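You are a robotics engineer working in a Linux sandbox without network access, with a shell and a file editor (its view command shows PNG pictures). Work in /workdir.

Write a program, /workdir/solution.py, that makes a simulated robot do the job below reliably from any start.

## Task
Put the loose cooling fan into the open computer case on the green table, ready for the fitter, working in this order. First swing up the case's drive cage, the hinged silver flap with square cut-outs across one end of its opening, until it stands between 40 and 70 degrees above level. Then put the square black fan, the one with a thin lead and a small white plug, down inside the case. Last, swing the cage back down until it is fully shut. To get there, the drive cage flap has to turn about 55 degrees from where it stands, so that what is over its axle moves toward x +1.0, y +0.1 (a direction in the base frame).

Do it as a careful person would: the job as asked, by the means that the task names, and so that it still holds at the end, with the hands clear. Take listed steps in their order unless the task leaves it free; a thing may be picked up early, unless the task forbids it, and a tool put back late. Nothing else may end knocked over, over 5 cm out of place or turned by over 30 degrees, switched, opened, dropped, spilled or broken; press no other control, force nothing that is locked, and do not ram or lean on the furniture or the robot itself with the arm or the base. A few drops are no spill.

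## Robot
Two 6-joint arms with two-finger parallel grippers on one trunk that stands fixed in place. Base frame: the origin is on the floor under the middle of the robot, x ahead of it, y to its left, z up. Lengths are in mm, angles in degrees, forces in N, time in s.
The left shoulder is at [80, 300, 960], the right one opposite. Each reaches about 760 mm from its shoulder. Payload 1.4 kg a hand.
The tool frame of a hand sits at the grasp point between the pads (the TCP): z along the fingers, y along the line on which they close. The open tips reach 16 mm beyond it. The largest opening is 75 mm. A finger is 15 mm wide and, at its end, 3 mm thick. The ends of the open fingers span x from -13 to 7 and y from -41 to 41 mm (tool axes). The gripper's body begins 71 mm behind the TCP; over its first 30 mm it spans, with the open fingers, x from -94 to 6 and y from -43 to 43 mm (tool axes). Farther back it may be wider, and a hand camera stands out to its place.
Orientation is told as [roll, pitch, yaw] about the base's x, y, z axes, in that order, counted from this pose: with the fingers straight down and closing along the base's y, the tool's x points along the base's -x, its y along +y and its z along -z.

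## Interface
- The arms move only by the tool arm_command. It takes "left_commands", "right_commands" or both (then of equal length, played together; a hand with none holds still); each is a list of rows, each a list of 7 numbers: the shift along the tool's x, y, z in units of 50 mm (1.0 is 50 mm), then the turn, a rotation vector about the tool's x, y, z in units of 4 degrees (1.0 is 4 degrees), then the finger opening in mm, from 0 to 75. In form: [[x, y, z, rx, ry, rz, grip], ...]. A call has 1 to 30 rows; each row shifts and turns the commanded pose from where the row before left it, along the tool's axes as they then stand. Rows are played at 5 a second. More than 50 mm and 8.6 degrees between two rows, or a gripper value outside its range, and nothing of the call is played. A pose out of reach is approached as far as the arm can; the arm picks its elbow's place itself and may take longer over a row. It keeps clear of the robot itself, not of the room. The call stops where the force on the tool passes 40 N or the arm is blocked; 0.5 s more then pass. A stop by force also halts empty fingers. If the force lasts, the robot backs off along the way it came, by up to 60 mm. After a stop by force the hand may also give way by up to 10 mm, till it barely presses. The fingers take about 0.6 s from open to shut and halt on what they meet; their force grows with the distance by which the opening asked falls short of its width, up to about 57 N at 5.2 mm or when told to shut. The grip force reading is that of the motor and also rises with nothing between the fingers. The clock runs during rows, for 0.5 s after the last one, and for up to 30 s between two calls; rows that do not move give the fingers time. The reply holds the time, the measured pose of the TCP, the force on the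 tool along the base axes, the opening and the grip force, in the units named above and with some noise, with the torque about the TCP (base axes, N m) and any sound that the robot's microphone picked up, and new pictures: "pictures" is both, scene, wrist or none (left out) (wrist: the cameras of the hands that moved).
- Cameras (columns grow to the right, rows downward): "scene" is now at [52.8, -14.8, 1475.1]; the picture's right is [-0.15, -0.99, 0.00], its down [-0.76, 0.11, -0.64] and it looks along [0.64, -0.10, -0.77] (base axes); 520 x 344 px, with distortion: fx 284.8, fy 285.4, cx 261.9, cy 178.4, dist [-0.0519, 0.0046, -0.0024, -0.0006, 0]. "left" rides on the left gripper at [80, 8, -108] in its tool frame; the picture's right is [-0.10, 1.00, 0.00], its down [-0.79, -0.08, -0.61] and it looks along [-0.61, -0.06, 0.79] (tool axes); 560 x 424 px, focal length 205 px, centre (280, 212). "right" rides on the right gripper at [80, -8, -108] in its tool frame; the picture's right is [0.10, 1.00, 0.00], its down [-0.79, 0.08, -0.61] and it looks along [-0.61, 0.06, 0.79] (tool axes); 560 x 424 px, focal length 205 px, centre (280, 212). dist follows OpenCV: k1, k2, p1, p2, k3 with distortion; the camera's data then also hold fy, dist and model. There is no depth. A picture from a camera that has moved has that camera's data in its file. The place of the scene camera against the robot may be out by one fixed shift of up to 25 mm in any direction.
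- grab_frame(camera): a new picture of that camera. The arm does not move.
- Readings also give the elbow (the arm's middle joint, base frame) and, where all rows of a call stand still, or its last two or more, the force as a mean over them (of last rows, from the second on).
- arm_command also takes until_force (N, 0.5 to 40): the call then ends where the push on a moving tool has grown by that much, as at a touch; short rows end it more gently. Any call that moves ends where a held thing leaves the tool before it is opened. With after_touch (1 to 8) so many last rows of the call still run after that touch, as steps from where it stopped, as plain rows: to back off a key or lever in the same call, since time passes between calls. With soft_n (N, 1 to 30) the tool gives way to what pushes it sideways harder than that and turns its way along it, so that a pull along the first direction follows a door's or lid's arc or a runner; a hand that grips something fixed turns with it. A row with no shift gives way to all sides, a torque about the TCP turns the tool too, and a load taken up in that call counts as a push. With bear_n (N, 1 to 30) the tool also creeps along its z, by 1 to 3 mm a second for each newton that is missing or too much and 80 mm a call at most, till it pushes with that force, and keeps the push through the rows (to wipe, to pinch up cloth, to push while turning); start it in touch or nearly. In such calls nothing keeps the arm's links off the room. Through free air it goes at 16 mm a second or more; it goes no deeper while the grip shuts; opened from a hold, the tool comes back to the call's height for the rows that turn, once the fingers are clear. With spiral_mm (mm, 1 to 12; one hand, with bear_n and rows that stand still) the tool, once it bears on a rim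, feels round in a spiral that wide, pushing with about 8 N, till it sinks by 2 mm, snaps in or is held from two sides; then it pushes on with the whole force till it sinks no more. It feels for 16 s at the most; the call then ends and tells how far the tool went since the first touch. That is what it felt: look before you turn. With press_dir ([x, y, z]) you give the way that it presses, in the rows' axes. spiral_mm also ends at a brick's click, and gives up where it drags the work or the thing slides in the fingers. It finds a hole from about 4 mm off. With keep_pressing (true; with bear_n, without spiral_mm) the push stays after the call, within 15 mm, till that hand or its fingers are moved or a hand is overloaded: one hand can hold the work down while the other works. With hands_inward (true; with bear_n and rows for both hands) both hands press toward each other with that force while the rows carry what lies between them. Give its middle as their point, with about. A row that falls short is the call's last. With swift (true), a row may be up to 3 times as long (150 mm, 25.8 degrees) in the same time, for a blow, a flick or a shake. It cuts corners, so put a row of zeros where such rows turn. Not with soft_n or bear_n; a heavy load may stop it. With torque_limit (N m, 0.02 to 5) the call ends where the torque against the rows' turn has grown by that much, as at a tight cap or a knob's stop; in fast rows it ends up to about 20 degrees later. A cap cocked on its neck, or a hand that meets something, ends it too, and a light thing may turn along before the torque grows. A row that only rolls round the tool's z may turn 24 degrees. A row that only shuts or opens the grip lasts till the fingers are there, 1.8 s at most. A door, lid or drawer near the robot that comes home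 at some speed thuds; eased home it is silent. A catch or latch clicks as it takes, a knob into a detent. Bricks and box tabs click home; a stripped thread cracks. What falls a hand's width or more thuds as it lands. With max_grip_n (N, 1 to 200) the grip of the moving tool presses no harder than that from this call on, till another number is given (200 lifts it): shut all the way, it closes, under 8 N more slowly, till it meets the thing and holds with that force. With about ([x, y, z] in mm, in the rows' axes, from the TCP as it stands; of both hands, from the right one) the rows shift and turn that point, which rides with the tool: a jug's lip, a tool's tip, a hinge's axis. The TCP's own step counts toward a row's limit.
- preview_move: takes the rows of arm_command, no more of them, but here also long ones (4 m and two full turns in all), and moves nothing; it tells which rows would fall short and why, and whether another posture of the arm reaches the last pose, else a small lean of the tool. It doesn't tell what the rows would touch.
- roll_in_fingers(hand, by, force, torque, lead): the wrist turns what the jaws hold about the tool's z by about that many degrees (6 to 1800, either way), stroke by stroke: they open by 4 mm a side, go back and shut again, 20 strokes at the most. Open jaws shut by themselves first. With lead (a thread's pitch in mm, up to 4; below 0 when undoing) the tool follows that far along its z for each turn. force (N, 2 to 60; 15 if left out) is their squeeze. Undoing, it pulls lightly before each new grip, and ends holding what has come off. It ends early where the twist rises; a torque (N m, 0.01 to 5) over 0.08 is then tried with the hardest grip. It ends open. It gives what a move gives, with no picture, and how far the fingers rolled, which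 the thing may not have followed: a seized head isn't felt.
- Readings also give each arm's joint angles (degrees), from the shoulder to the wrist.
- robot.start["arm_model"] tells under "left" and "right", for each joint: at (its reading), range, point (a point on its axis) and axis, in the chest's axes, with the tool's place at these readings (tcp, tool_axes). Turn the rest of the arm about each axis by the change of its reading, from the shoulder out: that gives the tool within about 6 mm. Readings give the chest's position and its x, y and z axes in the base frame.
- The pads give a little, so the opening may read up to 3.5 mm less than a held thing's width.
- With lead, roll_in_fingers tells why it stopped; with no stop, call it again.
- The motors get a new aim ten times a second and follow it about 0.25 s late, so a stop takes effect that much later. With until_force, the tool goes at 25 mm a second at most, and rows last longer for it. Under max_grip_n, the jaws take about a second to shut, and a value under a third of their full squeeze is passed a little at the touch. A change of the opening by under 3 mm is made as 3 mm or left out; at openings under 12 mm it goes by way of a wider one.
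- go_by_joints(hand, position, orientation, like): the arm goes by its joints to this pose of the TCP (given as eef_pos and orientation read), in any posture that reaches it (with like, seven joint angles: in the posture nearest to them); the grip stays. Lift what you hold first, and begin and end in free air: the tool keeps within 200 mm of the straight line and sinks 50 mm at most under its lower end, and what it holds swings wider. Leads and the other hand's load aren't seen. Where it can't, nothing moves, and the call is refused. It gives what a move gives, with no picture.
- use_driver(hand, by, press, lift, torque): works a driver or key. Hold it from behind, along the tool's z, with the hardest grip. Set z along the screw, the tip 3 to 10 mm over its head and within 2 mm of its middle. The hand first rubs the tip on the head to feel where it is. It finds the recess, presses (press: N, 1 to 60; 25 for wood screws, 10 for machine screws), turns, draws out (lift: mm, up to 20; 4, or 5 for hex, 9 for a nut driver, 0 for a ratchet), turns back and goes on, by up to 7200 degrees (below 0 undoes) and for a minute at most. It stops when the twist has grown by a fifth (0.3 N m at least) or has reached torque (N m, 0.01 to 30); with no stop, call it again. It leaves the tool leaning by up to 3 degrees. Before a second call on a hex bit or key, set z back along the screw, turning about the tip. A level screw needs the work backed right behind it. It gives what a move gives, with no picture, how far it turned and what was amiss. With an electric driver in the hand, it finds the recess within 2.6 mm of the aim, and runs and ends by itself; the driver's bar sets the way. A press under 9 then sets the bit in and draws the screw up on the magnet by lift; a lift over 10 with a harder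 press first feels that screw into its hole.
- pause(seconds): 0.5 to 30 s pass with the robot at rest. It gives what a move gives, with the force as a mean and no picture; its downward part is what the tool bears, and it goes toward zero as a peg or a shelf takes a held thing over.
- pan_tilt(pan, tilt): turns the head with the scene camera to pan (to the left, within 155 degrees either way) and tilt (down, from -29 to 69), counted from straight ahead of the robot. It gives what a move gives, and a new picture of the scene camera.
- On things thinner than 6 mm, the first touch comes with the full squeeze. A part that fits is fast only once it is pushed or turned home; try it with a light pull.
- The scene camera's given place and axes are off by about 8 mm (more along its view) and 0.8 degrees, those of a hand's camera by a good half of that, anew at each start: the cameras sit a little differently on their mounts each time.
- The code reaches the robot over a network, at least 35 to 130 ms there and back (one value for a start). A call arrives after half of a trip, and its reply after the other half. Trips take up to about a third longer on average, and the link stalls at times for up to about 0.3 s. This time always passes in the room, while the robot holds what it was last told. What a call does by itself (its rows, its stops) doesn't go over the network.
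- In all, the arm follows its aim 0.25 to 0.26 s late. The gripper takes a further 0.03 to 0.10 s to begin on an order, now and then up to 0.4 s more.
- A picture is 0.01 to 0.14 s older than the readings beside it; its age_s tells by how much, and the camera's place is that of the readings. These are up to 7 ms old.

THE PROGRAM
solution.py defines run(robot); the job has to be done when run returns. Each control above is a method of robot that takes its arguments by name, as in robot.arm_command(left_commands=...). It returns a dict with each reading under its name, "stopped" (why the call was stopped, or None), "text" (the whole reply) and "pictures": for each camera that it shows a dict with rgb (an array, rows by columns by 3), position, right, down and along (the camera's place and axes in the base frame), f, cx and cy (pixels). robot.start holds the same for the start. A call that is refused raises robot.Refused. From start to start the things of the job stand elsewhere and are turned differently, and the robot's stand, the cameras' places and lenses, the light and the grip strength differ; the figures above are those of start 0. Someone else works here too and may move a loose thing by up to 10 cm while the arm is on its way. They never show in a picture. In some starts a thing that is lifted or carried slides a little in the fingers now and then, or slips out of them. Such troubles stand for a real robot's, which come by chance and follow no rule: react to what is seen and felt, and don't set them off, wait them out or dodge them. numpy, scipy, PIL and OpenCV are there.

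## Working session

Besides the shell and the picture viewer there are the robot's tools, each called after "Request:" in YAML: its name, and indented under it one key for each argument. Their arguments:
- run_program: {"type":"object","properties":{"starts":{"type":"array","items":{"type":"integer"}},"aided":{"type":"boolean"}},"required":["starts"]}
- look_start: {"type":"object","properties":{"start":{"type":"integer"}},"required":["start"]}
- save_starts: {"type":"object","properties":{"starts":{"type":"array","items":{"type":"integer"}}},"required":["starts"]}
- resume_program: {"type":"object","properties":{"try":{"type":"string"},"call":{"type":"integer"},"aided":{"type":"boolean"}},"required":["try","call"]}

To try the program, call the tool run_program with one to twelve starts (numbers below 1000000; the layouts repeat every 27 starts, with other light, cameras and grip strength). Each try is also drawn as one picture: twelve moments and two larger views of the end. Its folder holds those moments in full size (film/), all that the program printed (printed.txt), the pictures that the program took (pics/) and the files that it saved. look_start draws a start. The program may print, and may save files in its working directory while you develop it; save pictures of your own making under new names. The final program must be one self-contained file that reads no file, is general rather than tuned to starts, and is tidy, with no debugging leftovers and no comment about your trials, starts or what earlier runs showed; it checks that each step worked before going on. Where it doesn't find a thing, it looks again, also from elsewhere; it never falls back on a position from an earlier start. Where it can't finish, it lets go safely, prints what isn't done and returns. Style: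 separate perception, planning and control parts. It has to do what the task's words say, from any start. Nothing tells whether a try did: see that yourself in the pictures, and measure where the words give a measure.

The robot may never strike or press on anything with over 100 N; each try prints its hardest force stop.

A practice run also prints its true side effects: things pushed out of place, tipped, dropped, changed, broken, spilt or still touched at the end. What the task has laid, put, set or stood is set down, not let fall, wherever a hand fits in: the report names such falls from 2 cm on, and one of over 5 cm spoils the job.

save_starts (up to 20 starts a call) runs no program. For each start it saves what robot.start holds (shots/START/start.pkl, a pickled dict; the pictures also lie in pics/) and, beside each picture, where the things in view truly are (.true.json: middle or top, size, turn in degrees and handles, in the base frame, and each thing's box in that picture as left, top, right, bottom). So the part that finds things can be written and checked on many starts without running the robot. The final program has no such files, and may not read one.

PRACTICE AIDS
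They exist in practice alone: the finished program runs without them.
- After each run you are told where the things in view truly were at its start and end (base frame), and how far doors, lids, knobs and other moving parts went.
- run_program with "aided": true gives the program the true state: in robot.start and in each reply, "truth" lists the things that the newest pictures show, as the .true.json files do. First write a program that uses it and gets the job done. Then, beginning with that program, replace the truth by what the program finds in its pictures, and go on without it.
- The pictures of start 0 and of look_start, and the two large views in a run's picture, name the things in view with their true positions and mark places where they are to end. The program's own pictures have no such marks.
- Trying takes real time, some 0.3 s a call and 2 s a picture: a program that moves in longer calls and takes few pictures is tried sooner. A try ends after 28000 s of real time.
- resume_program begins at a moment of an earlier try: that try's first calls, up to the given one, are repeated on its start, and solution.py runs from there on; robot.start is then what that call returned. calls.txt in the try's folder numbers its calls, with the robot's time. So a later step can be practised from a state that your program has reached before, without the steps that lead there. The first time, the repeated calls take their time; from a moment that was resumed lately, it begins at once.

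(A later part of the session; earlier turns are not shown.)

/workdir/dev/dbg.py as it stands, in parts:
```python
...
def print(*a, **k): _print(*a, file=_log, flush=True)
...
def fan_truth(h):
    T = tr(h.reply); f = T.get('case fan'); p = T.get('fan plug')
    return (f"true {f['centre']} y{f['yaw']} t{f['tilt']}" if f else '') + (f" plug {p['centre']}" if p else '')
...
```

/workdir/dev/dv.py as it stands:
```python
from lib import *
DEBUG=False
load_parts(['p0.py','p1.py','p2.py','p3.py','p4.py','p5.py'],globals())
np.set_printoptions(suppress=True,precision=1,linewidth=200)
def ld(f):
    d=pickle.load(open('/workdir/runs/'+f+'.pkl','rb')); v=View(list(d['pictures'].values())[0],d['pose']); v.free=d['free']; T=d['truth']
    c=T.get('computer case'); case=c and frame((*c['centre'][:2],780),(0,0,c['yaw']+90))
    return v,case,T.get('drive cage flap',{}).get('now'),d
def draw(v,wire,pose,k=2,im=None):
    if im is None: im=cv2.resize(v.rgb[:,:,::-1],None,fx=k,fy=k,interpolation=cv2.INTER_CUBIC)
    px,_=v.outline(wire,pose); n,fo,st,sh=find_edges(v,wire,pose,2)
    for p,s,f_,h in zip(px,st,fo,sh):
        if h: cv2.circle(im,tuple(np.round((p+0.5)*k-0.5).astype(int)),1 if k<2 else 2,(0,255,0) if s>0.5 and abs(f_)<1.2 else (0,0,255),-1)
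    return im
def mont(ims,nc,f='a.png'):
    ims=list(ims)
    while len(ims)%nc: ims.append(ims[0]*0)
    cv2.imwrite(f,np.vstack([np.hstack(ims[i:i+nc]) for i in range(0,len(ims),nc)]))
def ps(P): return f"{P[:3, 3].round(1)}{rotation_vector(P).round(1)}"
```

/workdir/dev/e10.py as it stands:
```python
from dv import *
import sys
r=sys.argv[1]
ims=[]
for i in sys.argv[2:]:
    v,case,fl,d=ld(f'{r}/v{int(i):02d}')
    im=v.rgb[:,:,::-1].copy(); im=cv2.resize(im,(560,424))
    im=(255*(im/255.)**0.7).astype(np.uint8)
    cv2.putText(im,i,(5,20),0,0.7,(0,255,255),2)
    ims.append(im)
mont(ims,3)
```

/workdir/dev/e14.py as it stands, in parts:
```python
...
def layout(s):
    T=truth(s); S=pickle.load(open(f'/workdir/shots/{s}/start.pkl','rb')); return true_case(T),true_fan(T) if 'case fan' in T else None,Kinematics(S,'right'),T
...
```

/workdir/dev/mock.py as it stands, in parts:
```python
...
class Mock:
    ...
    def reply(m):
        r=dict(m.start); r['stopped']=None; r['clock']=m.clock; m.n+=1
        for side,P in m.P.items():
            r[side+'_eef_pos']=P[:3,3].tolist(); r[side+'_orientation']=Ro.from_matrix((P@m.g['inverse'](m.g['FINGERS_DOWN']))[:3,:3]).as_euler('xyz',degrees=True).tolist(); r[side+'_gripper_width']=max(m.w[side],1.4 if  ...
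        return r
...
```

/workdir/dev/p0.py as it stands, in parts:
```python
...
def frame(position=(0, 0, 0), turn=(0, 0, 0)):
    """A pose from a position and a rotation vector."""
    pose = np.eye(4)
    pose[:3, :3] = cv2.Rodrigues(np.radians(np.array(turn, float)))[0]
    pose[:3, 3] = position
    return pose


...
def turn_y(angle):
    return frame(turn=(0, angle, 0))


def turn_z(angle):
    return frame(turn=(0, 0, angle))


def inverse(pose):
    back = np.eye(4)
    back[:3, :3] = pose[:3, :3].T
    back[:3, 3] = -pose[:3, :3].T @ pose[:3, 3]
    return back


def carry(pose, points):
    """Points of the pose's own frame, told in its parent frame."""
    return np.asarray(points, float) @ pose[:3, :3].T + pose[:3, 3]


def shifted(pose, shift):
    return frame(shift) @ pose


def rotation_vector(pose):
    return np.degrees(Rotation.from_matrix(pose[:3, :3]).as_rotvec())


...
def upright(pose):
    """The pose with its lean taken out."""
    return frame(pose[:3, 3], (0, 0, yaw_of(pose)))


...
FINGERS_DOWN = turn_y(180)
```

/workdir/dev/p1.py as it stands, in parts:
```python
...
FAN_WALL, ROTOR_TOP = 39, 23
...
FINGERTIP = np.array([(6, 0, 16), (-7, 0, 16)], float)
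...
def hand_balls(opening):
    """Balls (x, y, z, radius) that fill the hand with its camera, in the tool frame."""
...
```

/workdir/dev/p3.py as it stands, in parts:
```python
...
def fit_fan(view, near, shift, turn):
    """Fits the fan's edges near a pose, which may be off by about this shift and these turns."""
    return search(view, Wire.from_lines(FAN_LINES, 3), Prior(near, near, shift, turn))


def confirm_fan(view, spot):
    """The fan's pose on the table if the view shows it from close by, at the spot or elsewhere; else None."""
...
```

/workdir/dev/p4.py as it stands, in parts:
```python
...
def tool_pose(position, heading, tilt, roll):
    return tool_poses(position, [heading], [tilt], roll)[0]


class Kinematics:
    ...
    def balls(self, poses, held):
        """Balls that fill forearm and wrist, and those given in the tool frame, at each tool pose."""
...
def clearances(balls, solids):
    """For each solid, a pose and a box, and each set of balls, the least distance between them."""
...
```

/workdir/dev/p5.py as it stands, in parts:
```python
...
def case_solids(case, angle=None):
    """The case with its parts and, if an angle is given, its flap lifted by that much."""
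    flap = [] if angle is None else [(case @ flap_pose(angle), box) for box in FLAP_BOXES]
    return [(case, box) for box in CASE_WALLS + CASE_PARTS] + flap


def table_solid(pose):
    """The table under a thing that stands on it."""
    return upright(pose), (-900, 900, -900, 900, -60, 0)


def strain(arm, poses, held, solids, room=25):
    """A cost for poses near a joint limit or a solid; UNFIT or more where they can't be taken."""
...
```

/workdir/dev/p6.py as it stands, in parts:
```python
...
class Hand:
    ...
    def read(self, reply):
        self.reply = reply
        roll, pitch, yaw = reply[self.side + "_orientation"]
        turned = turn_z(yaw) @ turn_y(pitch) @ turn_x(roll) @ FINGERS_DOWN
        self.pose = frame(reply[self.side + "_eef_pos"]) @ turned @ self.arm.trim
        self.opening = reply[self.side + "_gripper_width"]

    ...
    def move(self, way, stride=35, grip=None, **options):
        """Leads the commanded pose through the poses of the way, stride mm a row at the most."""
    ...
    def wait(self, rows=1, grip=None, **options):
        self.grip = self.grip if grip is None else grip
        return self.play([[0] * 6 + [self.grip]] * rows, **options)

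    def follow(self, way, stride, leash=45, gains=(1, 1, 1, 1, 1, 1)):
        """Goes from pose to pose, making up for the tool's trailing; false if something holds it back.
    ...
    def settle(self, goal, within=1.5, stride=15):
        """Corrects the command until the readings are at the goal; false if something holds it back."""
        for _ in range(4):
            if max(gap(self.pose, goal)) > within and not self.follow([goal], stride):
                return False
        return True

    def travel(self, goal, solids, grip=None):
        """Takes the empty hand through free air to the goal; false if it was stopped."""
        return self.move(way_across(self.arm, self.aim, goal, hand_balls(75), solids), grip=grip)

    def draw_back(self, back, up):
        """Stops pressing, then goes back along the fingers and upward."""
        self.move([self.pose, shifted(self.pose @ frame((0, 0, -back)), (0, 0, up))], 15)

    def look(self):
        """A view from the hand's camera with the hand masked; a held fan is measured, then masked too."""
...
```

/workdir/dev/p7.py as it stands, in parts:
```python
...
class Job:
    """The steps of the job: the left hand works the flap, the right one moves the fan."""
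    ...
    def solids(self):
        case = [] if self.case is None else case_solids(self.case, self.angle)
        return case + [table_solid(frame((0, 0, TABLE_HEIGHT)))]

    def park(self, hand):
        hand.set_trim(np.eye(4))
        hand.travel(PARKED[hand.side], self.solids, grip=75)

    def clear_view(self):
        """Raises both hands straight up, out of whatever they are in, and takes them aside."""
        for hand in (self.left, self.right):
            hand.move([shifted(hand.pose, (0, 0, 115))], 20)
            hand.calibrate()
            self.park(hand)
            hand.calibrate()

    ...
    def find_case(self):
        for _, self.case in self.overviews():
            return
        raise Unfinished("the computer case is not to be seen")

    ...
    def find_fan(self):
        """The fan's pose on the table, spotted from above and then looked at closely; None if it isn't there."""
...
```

```bash
cd /workdir/dev; cat > x5.py <<'E'


def grip_pose(angle, radius, lean):
    pose = FINGERS_DOWN @ turn_y(lean)
    tips = carry(pose, FINGERTIP)
    lowest = tips[tips[:, 2].argmin()]
    middle = tips.mean(axis=0) + min(1, abs(lean) / 20) * (lowest - tips.mean(axis=0))
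    return turn_z(angle) @ shifted(pose, (-middle[0], -radius, ROTOR_TOP - lowest[2]))

def seen(h, grasp, angle):
    """tool offset in the pinch's level frame"""
    h.grasp = None; v = h.look(); fit = fit_fan(v, h.pose @ inverse(grasp), 5, 3)
    real = turn_z(-angle) @ inverse(fit.pose) @ h.pose; nominal = turn_z(-angle) @ grasp
    tip = carry(real, (0, 0, 16)) - carry(nominal, (0, 0, 16))
    return fit, tip, f"({fit.share:.1f} {tip.round(1)} r{rotation_vector(real @ inverse(nominal)).round(0)})"

def trials(robot, plan, home=None):
    job = Job(robot); job.clear_view(); job.find_case(); h = job.right
    fan = job.find_fan(); home = fan[:3, 3] if home is None else np.array([*home, fan[2, 3]])
    for lean in plan:
        radius, first, wide = (47, 45, 32)
        cost = lambda a: strain(h.arm, np.array([shifted(fan @ grip_pose(a, radius, lean), (0, 0, z)) for z in (-10, 50)]), hand_balls(40), job.solids[:-1]).sum()
        angle = min(range(first, 360, 90), key=cost)
        if cost(angle) > 100: print('X', lean, 'unreachable'); continue
        grasp = grip_pose(angle, radius, lean)
        h.travel(shifted(fan @ grasp, (0, 0, 45)), job.solids, grip=wide)
        for height, shift in ((35, 10), (15, 4)):
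            h.settle(shifted(fan @ grasp, (0, 0, height)))
            fit = fit_fan(h.look(), fan, shift, 2.5); fan = fit.pose
        if fit.share < 0.5: print('X no fit'); return
        goal = fan @ grasp
        along = np.cross(goal[:3, 1], (0, 0, 1)); along *= np.sign(along @ goal[:3, 0])
        g = shifted(goal, 4 * along)
        h.follow([shifted(g, (0, 0, z)) for z in (11, 8, 5)], 10); h.follow([shifted(g, (0, 0, -12))], 3)
        s = seen(h, grasp, angle)[2]
        h.wait(5, grip=0); t0 = h.reply['clock']
        s += f' w{h.opening}'
        h.move([shifted(h.aim, (0, 0, 25))], 8)
        goal = shifted(fan @ grasp, (home - fan[:3, 3]) * (1, 1, 0))
        if strain(h.arm, np.array([shifted(goal, (0, 0, z)) for z in (-10, 55)]), hand_balls(40), job.solids[:-1]).sum() > 100: goal = fan @ grasp
        way = [shifted(fan @ grasp, (0, 0, 35))] + [shifted(goal, (0, 0, z)) for z in (35, 75) * 8]
        for k, pose in enumerate(way):
            if h.opening < 10 or not h.follow([pose], 8) or h.opening < 10:
                s += f" LOST at {k} t={h.reply['clock'] - t0:.0f} w{h.opening}"; break
            if k in (0, 16): s += ' ' + seen(h, grasp, angle)[2]
        else:
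            h.follow([shifted(goal, (0, 0, z)) for z in (20, 10, 5, -3)], 8); fan = goal @ inverse(grasp)
        print('X', lean, s)
        h.wait(5, grip=wide); h.move([h.pose]); p = h.pose; h.follow([shifted(p, (0, 0, 15)), shifted(p, (0, 0, 30))], 10)
        fan = confirm_fan(h.look(), upright(fan))
        if fan is None:
            job.park(h); fan = job.find_fan()
        if fan is None: print('X gone'); return

def run(robot):
    trials(robot, [-35, -25, -12, -3, -45, -35, -25, -12, -3, -35, -25, -12], home=(470, -230))
E
./mk.sh p0.py p1.py p2.py p3.py p4.py p5.py p6.py dbg.py p7.py x5.py; python3 -c "import ast;ast.parse(open('../solution.py').read())"
```

```text
(no output)
```

Request:
run_program:
  starts: [55,9]

```text
start 55: the program ran to its end; ended at 213 s after 122 calls; force stops 0; side effects: case fan on the floor; case fan plug on the floor; case fan was dropped, not set down; case fan was let fall 24 cm into its place; picture: runs/026_start55/film.png
truly, at the start (base frame, mm): drive cage flap middle [747.0, 86.0, 932.0], turned to -0.0 degrees (shut 0.0, open 95.0); case fan middle [535.0, -217.0, 792.0], turned -17.0 degrees; computer case middle [656.0, 99.0, 860.0], turned -86.0 degrees; fan lead middle [528.0, -287.0, 781.0]; fan rotor middle [535.0, -217.0, 794.0], turned to -0.0 degrees (shut 0.0, open 360.0); power supply fan rotor middle [481.0, 209.0, 883.0], turned to 0.0 degrees (shut 0.0, open 360.0); fan plug middle [570.0, -303.0, 783.0], turned 180.0 degrees; kitchen scale tare button middle [544.0, 365.0, 799.0], slid to -0.0 (shut 0.0, open 2.0); card slot cover middle [491.0, -23.0, 841.0], turned -86.0 degrees; kitchen scale middle [630.0, 420.0, 789.0], turned -90.0 degrees; processor fan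 rotor middle [587.0, 73.0, 844.0], turned to -0.0 degrees (shut 0.0, open 360.0); dust brush middle [777.0, -410.0, 786.0], turned -180.0 degrees; pass stamp middle [780.0, -230.0, 815.0], turned -100.0 degrees; low-profile memory module middle [659.0, 79.0, 805.0], turned -86.0 degrees; top grey drawer cabinet drawer middle [628.0, -430.0, 537.0], slid to 0.0 (shut 0.0, open 315.0)
truly, at the end (base frame, mm): drive cage flap middle [747.0, 86.0, 932.0], turned to -0.0 degrees (shut 0.0, open 95.0); case fan middle [451.0, -234.0, 12.0], turned 26.0 degrees; computer case middle [656.0, 99.0, 860.0], turned -86.0 degrees; graphics card middle [792.0, -542.0, 787.0], turned -180.0 degrees; dust brush middle [777.0, -410.0, 786.0], turned -180.0 degrees; parts bin middle [990.0, -550.0, 842.0], turned -90.0 degrees; power supply fan rotor middle [481.0, 209.0, 883.0], turned to 0.0 degrees (shut 0.0, open 360.0); kitchen scale tare button middle [544.0, 365.0, 799.0], slid to -0.0 (shut 0.0, open 2.0); top grey drawer cabinet drawer middle [628.0, -430.0, 537.0], slid to 0.0 (shut 0.0, open 315.0); parts bin middle [990.0, -380.0, 842.0], turned -90.0 degrees; kitchen scale middle [630.0, 420.0, 789.0], turned -90.0 degrees; pass stamp middle [780.0, -230.0, 815.0], turned -100.0 degrees
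truly, parts that move: drive cage flap turns from 0 (shut) to 95 (open) degrees: -0 at the start, -0 to -0 on the way, -0 at the end; fan rotor turns from 0 (shut) to 360 (open) degrees: -0 at the start, -0 to 318.4 on the way, 137.7 at the end; power supply fan rotor turns from 0 (shut) to 360 (open) degrees: 0 at the start, 0 to 0 on the way, 0 at the end; kitchen scale tare button slides from 0 (shut) to 2 (open) mm: -0 at the start, -0 to -0 on the way, -0 at the end; processor fan rotor turns from 0 (shut) to 360 (open) degrees: -0 at the start, -0 to -0 on the way, -0 at the end; top grey drawer cabinet drawer slides from 0 (shut) to 315 (open) mm: 0 at the start, 0 to 0 on the way, 0 at the end; top blue drawer cabinet drawer slides from 0 (shut) to 315 (open) mm: 0 at the start, 0 to 0 on the way, 0 at the end; second grey drawer cabinet drawer slides from 0 (shut) to 315 (open) mm: 0 at the start, 0 to 0 on the way, 0 at the end

start 9: the program ran to its end; ended at 451 s after 300 calls; force stops 0; side effects: none; picture: runs/026_start9/film.png
truly, at the start (base frame, mm): drive cage flap middle [725.0, 61.0, 932.0], turned to -0.0 degrees (shut 0.0, open 95.0); case fan middle [583.0, -299.0, 792.0], turned 7.0 degrees; computer case middle [635.0, 82.0, 860.0], turned -90.0 degrees; fan plug middle [520.0, -304.0, 783.0], turned -180.0 degrees; fan lead middle [538.0, -329.0, 782.0]; power supply fan rotor middle [469.0, 204.0, 883.0], turned to 0.0 degrees (shut 0.0, open 360.0); fan rotor middle [583.0, -299.0, 794.0], turned to -0.0 degrees (shut 0.0, open 360.0); kitchen scale tare button middle [494.0, 365.0, 799.0], slid to -0.0 (shut 0.0, open 2.0); card slot cover middle [462.0, -28.0, 841.0], turned -90.0 degrees; kitchen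 scale middle [580.0, 420.0, 789.0], turned -90.0 degrees; pass stamp middle [730.0, -230.0, 815.0], turned -100.0 degrees; dust brush middle [727.0, -410.0, 786.0], turned -180.0 degrees; processor fan rotor middle [564.0, 61.0, 844.0], turned to -0.0 degrees (shut 0.0, open 360.0); top grey drawer cabinet drawer middle [578.0, -430.0, 537.0], slid to 0.0 (shut 0.0, open 315.0); low-profile memory module middle [637.0, 62.0, 805.0], turned -90.0 degrees; graphics card middle [742.0, -542.0, 787.0], turned -180.0 degrees
truly, at the end (base frame, mm): drive cage flap middle [725.0, 61.0, 932.0], turned to -0.0 degrees (shut 0.0, open 95.0); case fan middle [463.0, -223.0, 795.0], turned -137.0 degrees; computer case middle [635.0, 82.0, 860.0], turned -90.0 degrees; fan rotor middle [463.0, -223.0, 797.0], turned to 489.8 degrees (shut 0.0, open 360.0); fan lead middle [436.0, -186.0, 783.0]; card slot cover middle [462.0, -28.0, 841.0], turned -90.0 degrees; pass stamp middle [730.0, -230.0, 815.0], turned -100.0 degrees; dust brush middle [727.0, -410.0, 786.0], turned -180.0 degrees; kitchen scale tare button middle [494.0, 365.0, 799.0], slid to -0.0 (shut 0.0, open 2.0); processor fan rotor middle [564.0, 61.0, 844.0], turned to -0.0 degrees (shut 0.0, open 360.0); power supply fan rotor middle [469.0, 204.0, 883.0], turned to 0.0 degrees (shut 0.0, open 360.0); top grey drawer cabinet drawer middle [578.0, -430.0, 537.0], slid to 0.0 (shut 0.0, open 315.0); low-profile memory module middle [637.0, 62.0, 805.0], turned -90.0 degrees; top blue drawer cabinet drawer middle [578.0, -90.0, 537.0], slid to 0.0 (shut 0.0, open 315.0); graphics card middle [742.0, -542.0, 787.0], turned -180.0 degrees; kitchen scale middle [580.0, 420.0, 789.0], turned -90.0 degrees
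truly, parts that move: drive cage flap turns from 0 (shut) to 95 (open) degrees: -0 at the start, -0 to -0 on the way, -0 at the end; power supply fan rotor turns from 0 (shut) to 360 (open) degrees: 0 at the start, 0 to 0 on the way, 0 at the end; fan rotor turns from 0 (shut) to 360 (open) degrees: -0 at the start, -0 to 489.8 on the way, 489.8 at the end; kitchen scale tare button slides from 0 (shut) to 2 (open) mm: -0 at the start, -0 to -0 on the way, -0 at the end; processor fan rotor turns from 0 (shut) to 360 (open) degrees: -0 at the start, -0 to -0 on the way, -0 at the end; top grey drawer cabinet drawer slides from 0 (shut) to 315 (open) mm: 0 at the start, 0 to 0 on the way, 0 at the end; top blue drawer cabinet drawer slides from 0 (shut) to 315 (open) mm: 0 at the start, 0 to 0 on the way, 0 at the end; second grey drawer cabinet drawer slides from 0 (shut) to 315 (open) mm: 0 at the start, 0 to 0 on the way, 0 at the end
```

```bash
cd /workdir/runs; grep "^X" 026_start55/log.txt; echo; grep "^X" 026_start9/log.txt
```

```text
X -35 (0.8 [ 6.7 -0.9  1. ] r[ 0. -3.  1.]) w0.0 LOST at 0 t=1 w0.0
X -25 (0.7 [4.  2.1 1.1] r[ 0. -2.  0.]) w0.0 LOST at 0 t=1 w0.0
X -12 (0.8 [2.6 2.  0.8] r[ 0. -2.  0.]) w0.0 LOST at 0 t=1 w0.0
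X -3 (0.7 [0.5 0.3 0.8] r[ 0. -1. -0.]) w17.6 (0.8 [ 0.5 -0.1  1.1] r[ 0. -1. -0.]) (0.8 [ 0.7 -0.   1.2] r[ 0. -1.  0.])
X -45 unreachable
X -35 unreachable
X -25 unreachable
X -12 unreachable
X -3 unreachable
X -35 unreachable
X -25 unreachable
X -12 unreachable

X -35 (0.6 [6.2 0.7 0.3] r[ 1. -2. -1.]) w0.0 LOST at 0 t=1 w0.0
X -25 (0.7 [ 0.6 -0.3  1. ] r[-0. -2. -2.]) w0.0 LOST at 0 t=1 w0.0
X -12 (0.8 [-3.1 -1.1  0.7] r[ 0. -0. -0.]) w17.6 (0.8 [-2.4  1.  -1.2] r[ 2. -1. -2.]) (0.8 [-3.3  0.   0.8] r[ 1. -0. -2.])
X -3 (0.8 [-4.7  1.2  2.3] r[-5.  2. -1.]) w0.0 LOST at 0 t=1 w0.0
X -45 (0.7 [ 5.  -1.7  2.9] r[-6. -4.  0.]) w0.0 LOST at 0 t=1 w0.0
X -35 (0.7 [ 5.7 -0.2  3.2] r[-6. -5.  0.]) w0.0 LOST at 0 t=1 w0.0
X -25 (0.7 [8.2 1.  0.9] r[ 0. -3. -1.]) w0.0 LOST at 0 t=1 w0.0
X -12 (0.8 [-2.1 -1.1  1.6] r[-3. -0. -0.]) w0.0 LOST at 0 t=1 w0.0
X -3 (0.8 [-4.   1.3  0.7] r[0. 2. 1.]) w17.6 (0.8 [-3.   0.1  0.5] r[ 1.  3. -1.]) (0.8 [-2.9  0.2  0.5] r[ 0.  3. -1.])
X -35 (0.7 [5.9 0.5 1.1] r[-0. -3.  1.]) w0.0 LOST at 0 t=1 w0.0
X -25 (0.7 [5.2 1.9 0.2] r[ 1. -1.  1.]) w0.0 LOST at 0 t=1 w0.0
X -12 (0.7 [ 5.8 -0.3  0.9] r[-0. -2.  0.]) w0.0 LOST at 0 t=1 w0.0
```

```bash
cd /workdir/dev; cat > x6.py <<'E'


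def side_pose(angle, r, z, tilt, roll):
    """tip centre at radius r on the ray of the angle, pointing at the fan's axis"""
    return turn_z(angle) @ tool_pose((r, 0, z), 180, tilt, roll) @ frame((0, 0, -16))

def rel(h, fan, angle):
    h.grasp = None; v = h.look(); fit = fit_fan(v, fan, 8, 4)
    tip = carry(turn_z(-angle) @ inverse(fit.pose) @ h.pose, (0, 0, 16))
    return fit.pose, f"({fit.share:.1f} tip {tip.round(1)}) {fan_truth(h)[:40]}"

def run(robot):
    job = Job(robot); job.clear_view(); job.find_case(); h = job.right
    fan = job.find_fan()
    cost = lambda a, roll: strain(h.arm, np.array([fan @ side_pose(a, r, z, 62, roll) for r, z in ((40, 12), (90, 50))]), hand_balls(20), job.solids[:-1]).sum()
    angle, roll = min(itertools.product(range(45, 360, 90), (90, -90)), key=lambda k: cost(*k))
    print('X', angle, roll, cost(angle, roll))
    h.travel(fan @ side_pose(angle, 90, 60, 62, roll), job.solids, grip=0)
    for r, z in ((80, 40), (68, 22), (62, 17), (56, 15), (50, 13), (45, 12), (40, 12), (35, 12)):
        h.settle(fan @ side_pose(angle, r, z, 62, roll), 1)
        new, s = rel(h, fan, angle)
        print('X', r, z, s)
        if r > 55: fan = new
    h.draw_back(40, 30)
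E
./mk.sh p0.py p1.py p2.py p3.py p4.py p5.py p6.py dbg.py p7.py x6.py
```

```text
(no output)
```

Request:
run_program:
  starts: [4]
  aided: true

```text
start 4: the program ran to its end; ended at 72 s after 36 calls; force stops 6, the hardest at 52 N; side effects: none; picture: runs/027_start4/film.png
truly, at the start (base frame, mm): drive cage flap middle [735.0, 103.0, 932.0], turned to -0.0 degrees (shut 0.0, open 95.0); case fan middle [611.0, -174.0, 794.0], turned 124.0 degrees; computer case middle [645.0, 125.0, 860.0], turned -91.0 degrees; fan plug middle [520.0, -304.0, 782.0], turned 180.0 degrees; power supply fan rotor middle [481.0, 249.0, 883.0], turned to 0.0 degrees (shut 0.0, open 360.0); kitchen scale tare button middle [494.0, 365.0, 799.0], slid to -0.0 (shut 0.0, open 2.0); fan lead middle [593.0, -229.0, 782.0]; fan rotor middle [611.0, -174.0, 796.0], turned to 1.1 degrees (shut 0.0, open 360.0); kitchen scale middle [580.0, 420.0, 789.0], turned -90.0 degrees; card slot cover middle [470.0, 17.0, 841.0], turned -91.0 degrees; processor fan rotor middle [574.0, 105.0, 844.0], turned to -0.0 degrees (shut 0.0, open 360.0); pass stamp middle [730.0, -230.0, 815.0], turned -100.0 degrees; dust brush middle [727.0, -410.0, 786.0], turned -180.0 degrees; low-profile memory module middle [647.0, 105.0, 805.0], turned -91.0 degrees; top grey drawer cabinet drawer middle [578.0, -430.0, 537.0], slid to 0.0 (shut 0.0, open 315.0); graphics card middle [742.0, -542.0, 787.0], turned -180.0 degrees
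truly, at the end (base frame, mm): drive cage flap middle [735.0, 103.0, 932.0], turned to -0.0 degrees (shut 0.0, open 95.0); case fan middle [619.0, -173.0, 794.0], turned 113.0 degrees; computer case middle [645.0, 125.0, 860.0], turned -91.0 degrees; fan rotor middle [619.0, -173.0, 796.0], turned to 5.3 degrees (shut 0.0, open 360.0); fan lead middle [594.0, -230.0, 782.0]; card slot cover middle [470.0, 18.0, 841.0], turned -91.0 degrees; pass stamp middle [730.0, -230.0, 815.0], turned -100.0 degrees; processor fan rotor middle [574.0, 105.0, 844.0], turned to -0.0 degrees (shut 0.0, open 360.0); low-profile memory module middle [647.0, 105.0, 805.0], turned -91.0 degrees; top blue drawer cabinet drawer middle [578.0, -90.0, 537.0], slid to 0.0 (shut 0.0, open 315.0); dust brush middle [727.0, -410.0, 786.0], turned -180.0 degrees; power supply fan rotor middle [481.0, 249.0, 883.0], turned to 0.0 degrees (shut 0.0, open 360.0); kitchen scale tare button middle [494.0, 365.0, 799.0], slid to -0.0 (shut 0.0, open 2.0); kitchen scale middle [580.0, 420.0, 789.0], turned -90.0 degrees; second blue drawer cabinet drawer middle [578.0, -90.0, 441.0], slid to 0.0 (shut 0.0, open 315.0); top grey drawer cabinet drawer middle [578.0, -430.0, 537.0], slid to 0.0 (shut 0.0, open 315.0)
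truly, parts that move: drive cage flap turns from 0 (shut) to 95 (open) degrees: -0 at the start, -0 to -0 on the way, -0 at the end; power supply fan rotor turns from 0 (shut) to 360 (open) degrees: 0 at the start, 0 to 0 on the way, 0 at the end; kitchen scale tare button slides from 0 (shut) to 2 (open) mm: -0 at the start, -0 to -0 on the way, -0 at the end; fan rotor turns from 0 (shut) to 360 (open) degrees: 1.1 at the start, 1.1 to 5.3 on the way, 5.3 at the end; processor fan rotor turns from 0 (shut) to 360 (open) degrees: -0 at the start, -0 to -0 on the way, -0 at the end; top grey drawer cabinet drawer slides from 0 (shut) to 315 (open) mm: 0 at the start, 0 to 0 on the way, 0 at the end; top blue drawer cabinet drawer slides from 0 (shut) to 315 (open) mm: 0 at the start, 0 to 0 on the way, 0 at the end; second blue drawer cabinet drawer slides from 0 (shut) to 315 (open) mm: 0 at the start, 0 to 0 on the way, 0 at the end
```

```bash
cd /workdir/runs; grep "^X" 027_start4/log.txt; cd ../dev; python3 e10.py 027_start4 4 5 7 8 9 11
```

```text
X 135 90 1188.8367795435722
X 80 40 (0.1 tip [ 51.6 -45.2 118.8]) true [611.0, -174.0, 794.0] y124.0 t2
X 68 22 (0.7 tip [68.7 18.9 26.5]) true [611.0, -174.0, 794.0] y124.0 t2
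X 62 17 (0.8 tip [62.7  1.  29. ]) true [611.0, -174.0, 794.0] y124.0 t2
X 56 15 (0.8 tip [62.3 -2.9 28.6]) true [612.0, -174.0, 794.0] y123.0 t2
X 50 13 (0.8 tip [63.4 -1.4 24.7]) true [614.0, -174.0, 794.0] y120.0 t2
X 45 12 (0.8 tip [62.7 -1.2 26. ]) true [615.0, -174.0, 794.0] y119.0 t2
X 40 12 (0.8 tip [60.9  1.6 25.2]) true [617.0, -174.0, 794.0] y116.0 t2
X 35 12 (0.8 tip [61.   0.7 25.9]) true [619.0, -173.0, 794.0] y113.0 t2
```

View /workdir/dev/a.png

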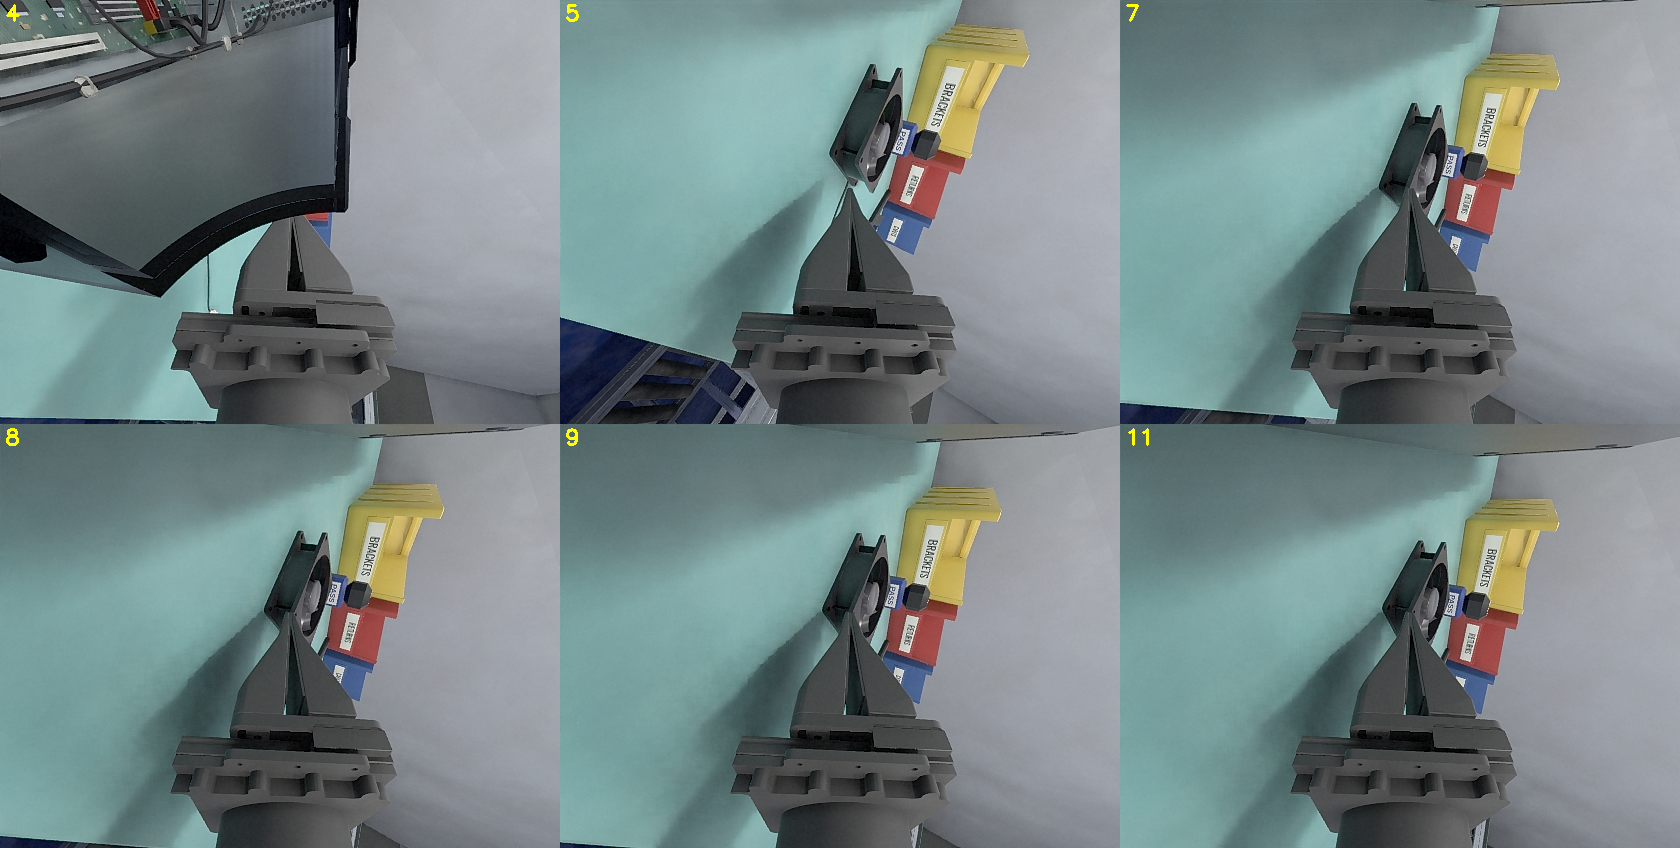

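```bash
cd /workdir/runs; grep "STOP" 027_start4/log.txt | cut -c1-260; cd ../dev; cat > e22.py <<'E'
from e14 import *
def side_pose(angle, r, z, tilt, roll):
    return turn_z(angle) @ tool_pose((r, 0, z), 180, tilt, roll) @ frame((0, 0, -16))
for s in range(27):
    C,F,K,T=layout(s); sol=case_solids(C,57)
    out=[]
    for tilt in (45,55,62):
        cost = lambda a, roll: strain(K, np.array([F @ side_pose(a, r, z, tilt, roll) for r, z in ((40, 12), (90, 50))]), hand_balls(20), sol).sum()
        k=min(itertools.product(range(45, 360, 90), (90, -90)), key=lambda k: cost(*k))
        out.append((k,round(cost(*k)), clearances(K.balls(np.array([F@side_pose(k[0],42,12,tilt,k[1])]),hand_balls(20)[12:]),[table_solid(F)]).round()[0,0]))
    print(s,*[f"{k} {c} {t}" for k,c,t in out],sep=' | ')
E
python3 e22.py
```

```text
STOPPED right stopped in row 7 (right hand): the arm was blocked (hand on something outside); the commanded pose is now the measured one [-3.5, -2.9, 2.7]
STOPPED right stopped in row 1 (right hand): the force on the tool passed its limit at 43 N (the readings are from after the stop); the commanded pose is now the measured one [-1.5, -2.8, -0.5]
STOPPED right stopped in row 1 (right hand): the force on the tool passed its limit at 43 N (the readings are from after the stop); the commanded pose is now the measured one [-1.2, -1.6, -0.9]
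STOPPED right stopped in row 2 (right hand): the force on the tool passed its limit at 52 N (the readings are from after the stop); the commanded pose is now the measured one [-0.6, -1.7, -1.7]
STOPPED right stopped in row 2 (right hand): the force on the tool passed its limit at 40 N (the readings are from after the stop); the commanded pose is now the measured one [-0.3, -1.1, -1.1]
STOPPED right stopped in row 2 (right hand): the force on the tool passed its limit at 40 N (the readings are from after the stop); the commanded pose is now the measured one [-0.1, -1.5, -1.1]
STOPPED right stopped in row 2 (right hand): the force on the tool passed its limit at 44 N (the readings are from after the stop); the commanded pose is now the measured one [-0.1, -0.5, 0.3]
0 | (45, 90) 0 3.0 | (45, 90) 0 1.0 | (45, 90) 0 0.0
1 | (225, 90) 0 3.0 | (225, 90) 0 1.0 | (225, 90) 0 0.0
2 | (45, 90) 0 3.0 | (45, 90) 0 1.0 | (45, 90) 0 0.0
3 | (45, 90) 0 3.0 | (45, 90) 0 1.0 | (45, 90) 0 0.0
4 | (45, -90) 2267 19.0 | (45, 90) 2183 1.0 | (45, 90) 1165 0.0
5 | (225, 90) 0 3.0 | (225, 90) 0 1.0 | (225, 90) 0 0.0
6 | (135, 90) 0 3.0 | (135, 90) 0 1.0 | (135, 90) 0 0.0
7 | (315, 90) 0 3.0 | (315, 90) 0 1.0 | (315, 90) 0 0.0
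8 | (135, 90) 0 3.0 | (135, 90) 0 1.0 | (135, 90) 0 0.0
9 | (225, 90) 0 3.0 | (225, 90) 0 1.0 | (225, 90) 0 0.0
10 | (315, 90) 0 3.0 | (315, 90) 0 1.0 | (315, 90) 0 0.0
11 | (315, -90) 1078 19.0 | (315, -90) 2238 20.0 | (315, -90) 2306 11.0
12 | (225, -90) 25 19.0 | (225, -90) 1038 20.0 | (225, -90) 59 11.0
13 | (315, 90) 1040 3.0 | (315, 90) 10 1.0 | (315, 90) 2 0.0
14 | (225, 90) 0 3.0 | (225, 90) 0 1.0 | (225, 90) 0 0.0
15 | (135, 90) 0 3.0 | (135, 90) 0 1.0 | (135, 90) 0 0.0
16 | (45, 90) 0 3.0 | (315, 90) 0 1.0 | (315, 90) 0 0.0
17 | (135, 90) 0 3.0 | (135, 90) 0 1.0 | (135, 90) 0 0.0
18 | (225, -90) 2259 19.0 | (225, 90) 2304 1.0 | (225, 90) 2230 0.0
19 | (135, 90) 0 3.0 | (135, 90) 0 1.0 | (135, 90) 0 0.0
20 | (225, 90) 0 3.0 | (225, 90) 0 1.0 | (225, 90) 0 0.0
21 | (45, 90) 0 3.0 | (45, 90) 0 1.0 | (45, 90) 0 0.0
22 | (135, 90) 0 3.0 | (135, 90) 0 1.0 | (135, 90) 0 0.0
23 | (315, -90) 0 19.0 | (315, -90) 0 20.0 | (315, 90) 0 0.0
24 | (135, 90) 0 3.0 | (135, 90) 0 1.0 | (135, 90) 0 0.0
25 | (45, 90) 0 3.0 | (45, 90) 0 1.0 | (45, 90) 0 0.0
26 | (135, 90) 0 3.0 | (135, 90) 0 1.0 | (135, 90) 0 0.0
```

```bash
cd /workdir/dev; sed -i 's/, 62, roll)/, 48, roll)/g' x6.py; sed -i 's/((80, 40), (68, 22), (62, 17), (56, 15), (50, 13), (45, 12), (40, 12), (35, 12))/((80, 45), (70, 25), (64, 15), (57, 11), (52, 9), (47, 8), (42, 8), (36, 8))/' x6.py; ./mk.sh p0.py p1.py p2.py p3.py p4.py p5.py p6.py dbg.py p7.py x6.py
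```

```text
(no output)
```

Request:
run_program:
  starts: [9]
  aided: true

```text
start 9: the program ran to its end; ended at 67 s after 43 calls; force stops 0; side effects: none; picture: runs/028_start9/film.png
truly, at the start (base frame, mm): drive cage flap middle [725.0, 61.0, 932.0], turned to -0.0 degrees (shut 0.0, open 95.0); case fan middle [583.0, -299.0, 792.0], turned 7.0 degrees; computer case middle [635.0, 82.0, 860.0], turned -90.0 degrees; fan plug middle [520.0, -304.0, 783.0], turned -180.0 degrees; fan lead middle [538.0, -329.0, 782.0]; power supply fan rotor middle [469.0, 204.0, 883.0], turned to 0.0 degrees (shut 0.0, open 360.0); fan rotor middle [583.0, -299.0, 794.0], turned to -0.0 degrees (shut 0.0, open 360.0); kitchen scale tare button middle [494.0, 365.0, 799.0], slid to -0.0 (shut 0.0, open 2.0); card slot cover middle [462.0, -28.0, 841.0], turned -90.0 degrees; kitchen scale middle [580.0, 420.0, 789.0], turned -90.0 degrees; pass stamp middle [730.0, -230.0, 815.0], turned -100.0 degrees; dust brush middle [727.0, -410.0, 786.0], turned -180.0 degrees; processor fan rotor middle [564.0, 61.0, 844.0], turned to -0.0 degrees (shut 0.0, open 360.0); top grey drawer cabinet drawer middle [578.0, -430.0, 537.0], slid to 0.0 (shut 0.0, open 315.0); low-profile memory module middle [637.0, 62.0, 805.0], turned -90.0 degrees; graphics card middle [742.0, -542.0, 787.0], turned -180.0 degrees
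truly, at the end (base frame, mm): drive cage flap middle [725.0, 61.0, 932.0], turned to -0.0 degrees (shut 0.0, open 95.0); case fan middle [599.0, -281.0, 792.0], turned 10.0 degrees; computer case middle [635.0, 82.0, 860.0], turned -90.0 degrees; fan lead middle [548.0, -323.0, 782.0]; fan plug middle [520.0, -304.0, 783.0], turned 180.0 degrees; fan rotor middle [599.0, -281.0, 794.0], turned to -0.3 degrees (shut 0.0, open 360.0); dust brush middle [727.0, -410.0, 786.0], turned -180.0 degrees; pass stamp middle [730.0, -230.0, 815.0], turned -100.0 degrees; graphics card middle [742.0, -542.0, 787.0], turned -180.0 degrees; top grey drawer cabinet drawer middle [578.0, -430.0, 537.0], slid to 0.0 (shut 0.0, open 315.0); card slot cover middle [462.0, -28.0, 841.0], turned -90.0 degrees; kitchen scale tare button middle [494.0, 365.0, 799.0], slid to -0.0 (shut 0.0, open 2.0); power supply fan rotor middle [469.0, 204.0, 883.0], turned to 0.0 degrees (shut 0.0, open 360.0); kitchen scale middle [580.0, 420.0, 789.0], turned -90.0 degrees; top blue drawer cabinet drawer middle [578.0, -90.0, 537.0], slid to 0.0 (shut 0.0, open 315.0); parts bin middle [940.0, -380.0, 842.0], turned -90.0 degrees
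truly, parts that move: drive cage flap turns from 0 (shut) to 95 (open) degrees: -0 at the start, -0 to -0 on the way, -0 at the end; power supply fan rotor turns from 0 (shut) to 360 (open) degrees: 0 at the start, 0 to 0 on the way, 0 at the end; fan rotor turns from 0 (shut) to 360 (open) degrees: -0 at the start, -0.8 to -0 on the way, -0.3 at the end; kitchen scale tare button slides from 0 (shut) to 2 (open) mm: -0 at the start, -0 to -0 on the way, -0 at the end; processor fan rotor turns from 0 (shut) to 360 (open) degrees: -0 at the start, -0 to -0 on the way, -0 at the end; top grey drawer cabinet drawer slides from 0 (shut) to 315 (open) mm: 0 at the start, 0 to 0 on the way, 0 at the end; second grey drawer cabinet drawer slides from 0 (shut) to 315 (open) mm: 0 at the start, 0 to 0 on the way, 0 at the end; top blue drawer cabinet drawer slides from 0 (shut) to 315 (open) mm: 0 at the start, 0 to 0 on the way, 0 at the end
```

```bash
cd /workdir/runs; grep "^X\|STOP" 028_start9/log.txt | cut -c1-150; cd ../dev; python3 e10.py 028_start9 4 6 7 8 9 11
```

```text
X 225 90 0.0
X 80 45 (0.8 tip [89.2 -0.2 43.4]) true [583.0, -299.0, 792.0] y7.0 t0 plug
X 70 25 (0.8 tip [69.2 -4.2 23. ]) true [583.0, -299.0, 792.0] y7.0 t0 plug
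X 64 15 (0.8 tip [63.6  0.2 15.5]) true [583.0, -299.0, 792.0] y7.0 t0 plug
X 57 11 (0.8 tip [58.1 -1.8  8. ]) true [584.0, -298.0, 792.0] y8.0 t0 plug
X 52 9 (0.8 tip [58.4 -4.5  6.8]) true [590.0, -293.0, 792.0] y10.0 t0 plu
X 47 8 (0.8 tip [58.4 -4.4  7.6]) true [592.0, -290.0, 792.0] y11.0 t0 plu
X 42 8 (0.8 tip [58.2 -4.4  7.6]) true [596.0, -286.0, 792.0] y11.0 t0 plu
X 36 8 (0.8 tip [58.3 -4.6  8.1]) true [599.0, -281.0, 792.0] y10.0 t0 plu
```

View /workdir/dev/a.png

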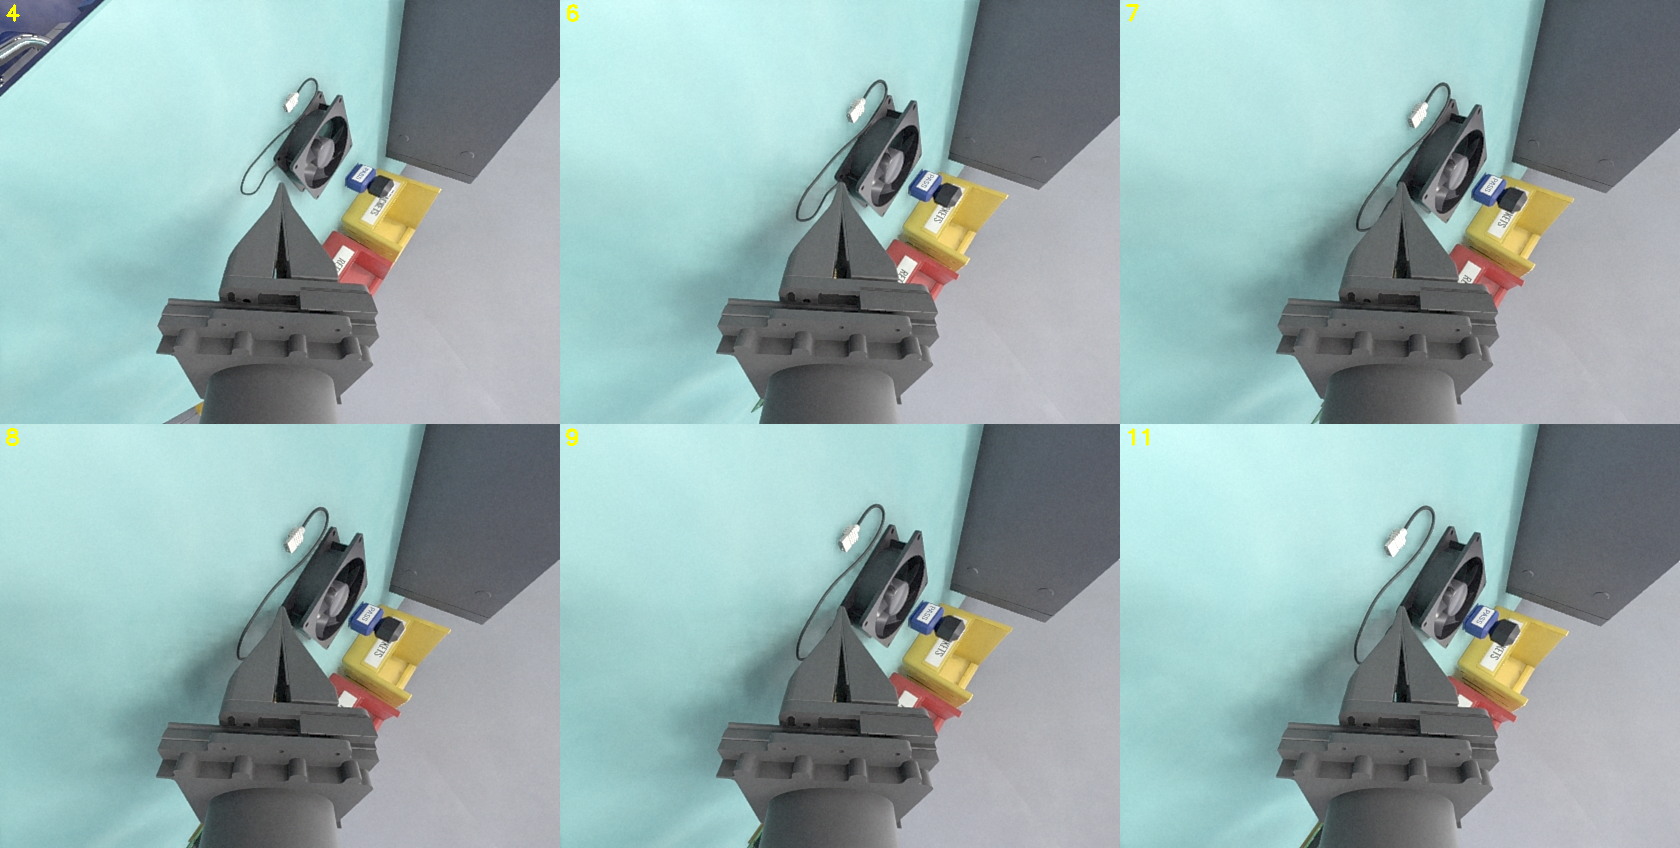

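```bash
cd /workdir; ls start0 start0/pics; cat start0/pics/000_scene.json | head -c 1500; python3 - <<'E'
import cv2
im=cv2.imread('/workdir/start0/pics/000_scene.png'); print(im.shape)
cv2.imwrite('/workdir/dev/b.png',cv2.resize(im,None,fx=2,fy=2,interpolation=cv2.INTER_CUBIC))
E
grep -n "case fit\|^down\|^out\|held fit" runs/019_start57/log.txt | cut -c1-100 | head -30
```

```text
start0:
pics

start0/pics:
000_left.json
000_left.png
000_right.json
000_right.png
000_scene.json
000_scene.png
{"position": [52.8, -14.8, 1475.1], "right": [-0.1484, -0.9889, 0.0], "down": [-0.7566, 0.1136, -0.6439], "along": [0.6368, -0.0956, -0.7651], "f": 284.8, "cx": 261.9, "cy": 178.4, "fy": 285.4, "dist": [-0.0519, 0.0046, -0.0024, -0.0006, 0], "model": "radial", "age_s": 0.026}(344, 520, 3)
5:  case fit 2 0.83 199
8:  case fit 3 0.83 235
30:  case fit 4 0.84 189
62:  held fit 0.68 [-9.2  0.1  1.6][0.1 3.2 0.3]
63:  case fit 9 0.84 115
69:  held fit 0.67 [-0.3 -0.1  0.3][-0.   0.1 -0. ]
70:  case fit 10 0.86 117
76:  held fit 0.7 [-0.4 -0.2  0.2][-0.2  0.2 -0.2]
77:  case fit 11 0.94 202
83:  held fit 0.69 [ 0.1  0.1 -0.1][0.1 0.1 0.1]
84:  case fit 12 0.92 195
108:  held fit 0.0 [ 0. -0. -0.][ 0. -0.  0.]
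109:down fan [ -66. -124.   52.] t33
110:out 
111:  case fit 15 0.86 183
115:  case fit 16 0.85 194
135:  case fit 17 0.85 189
```

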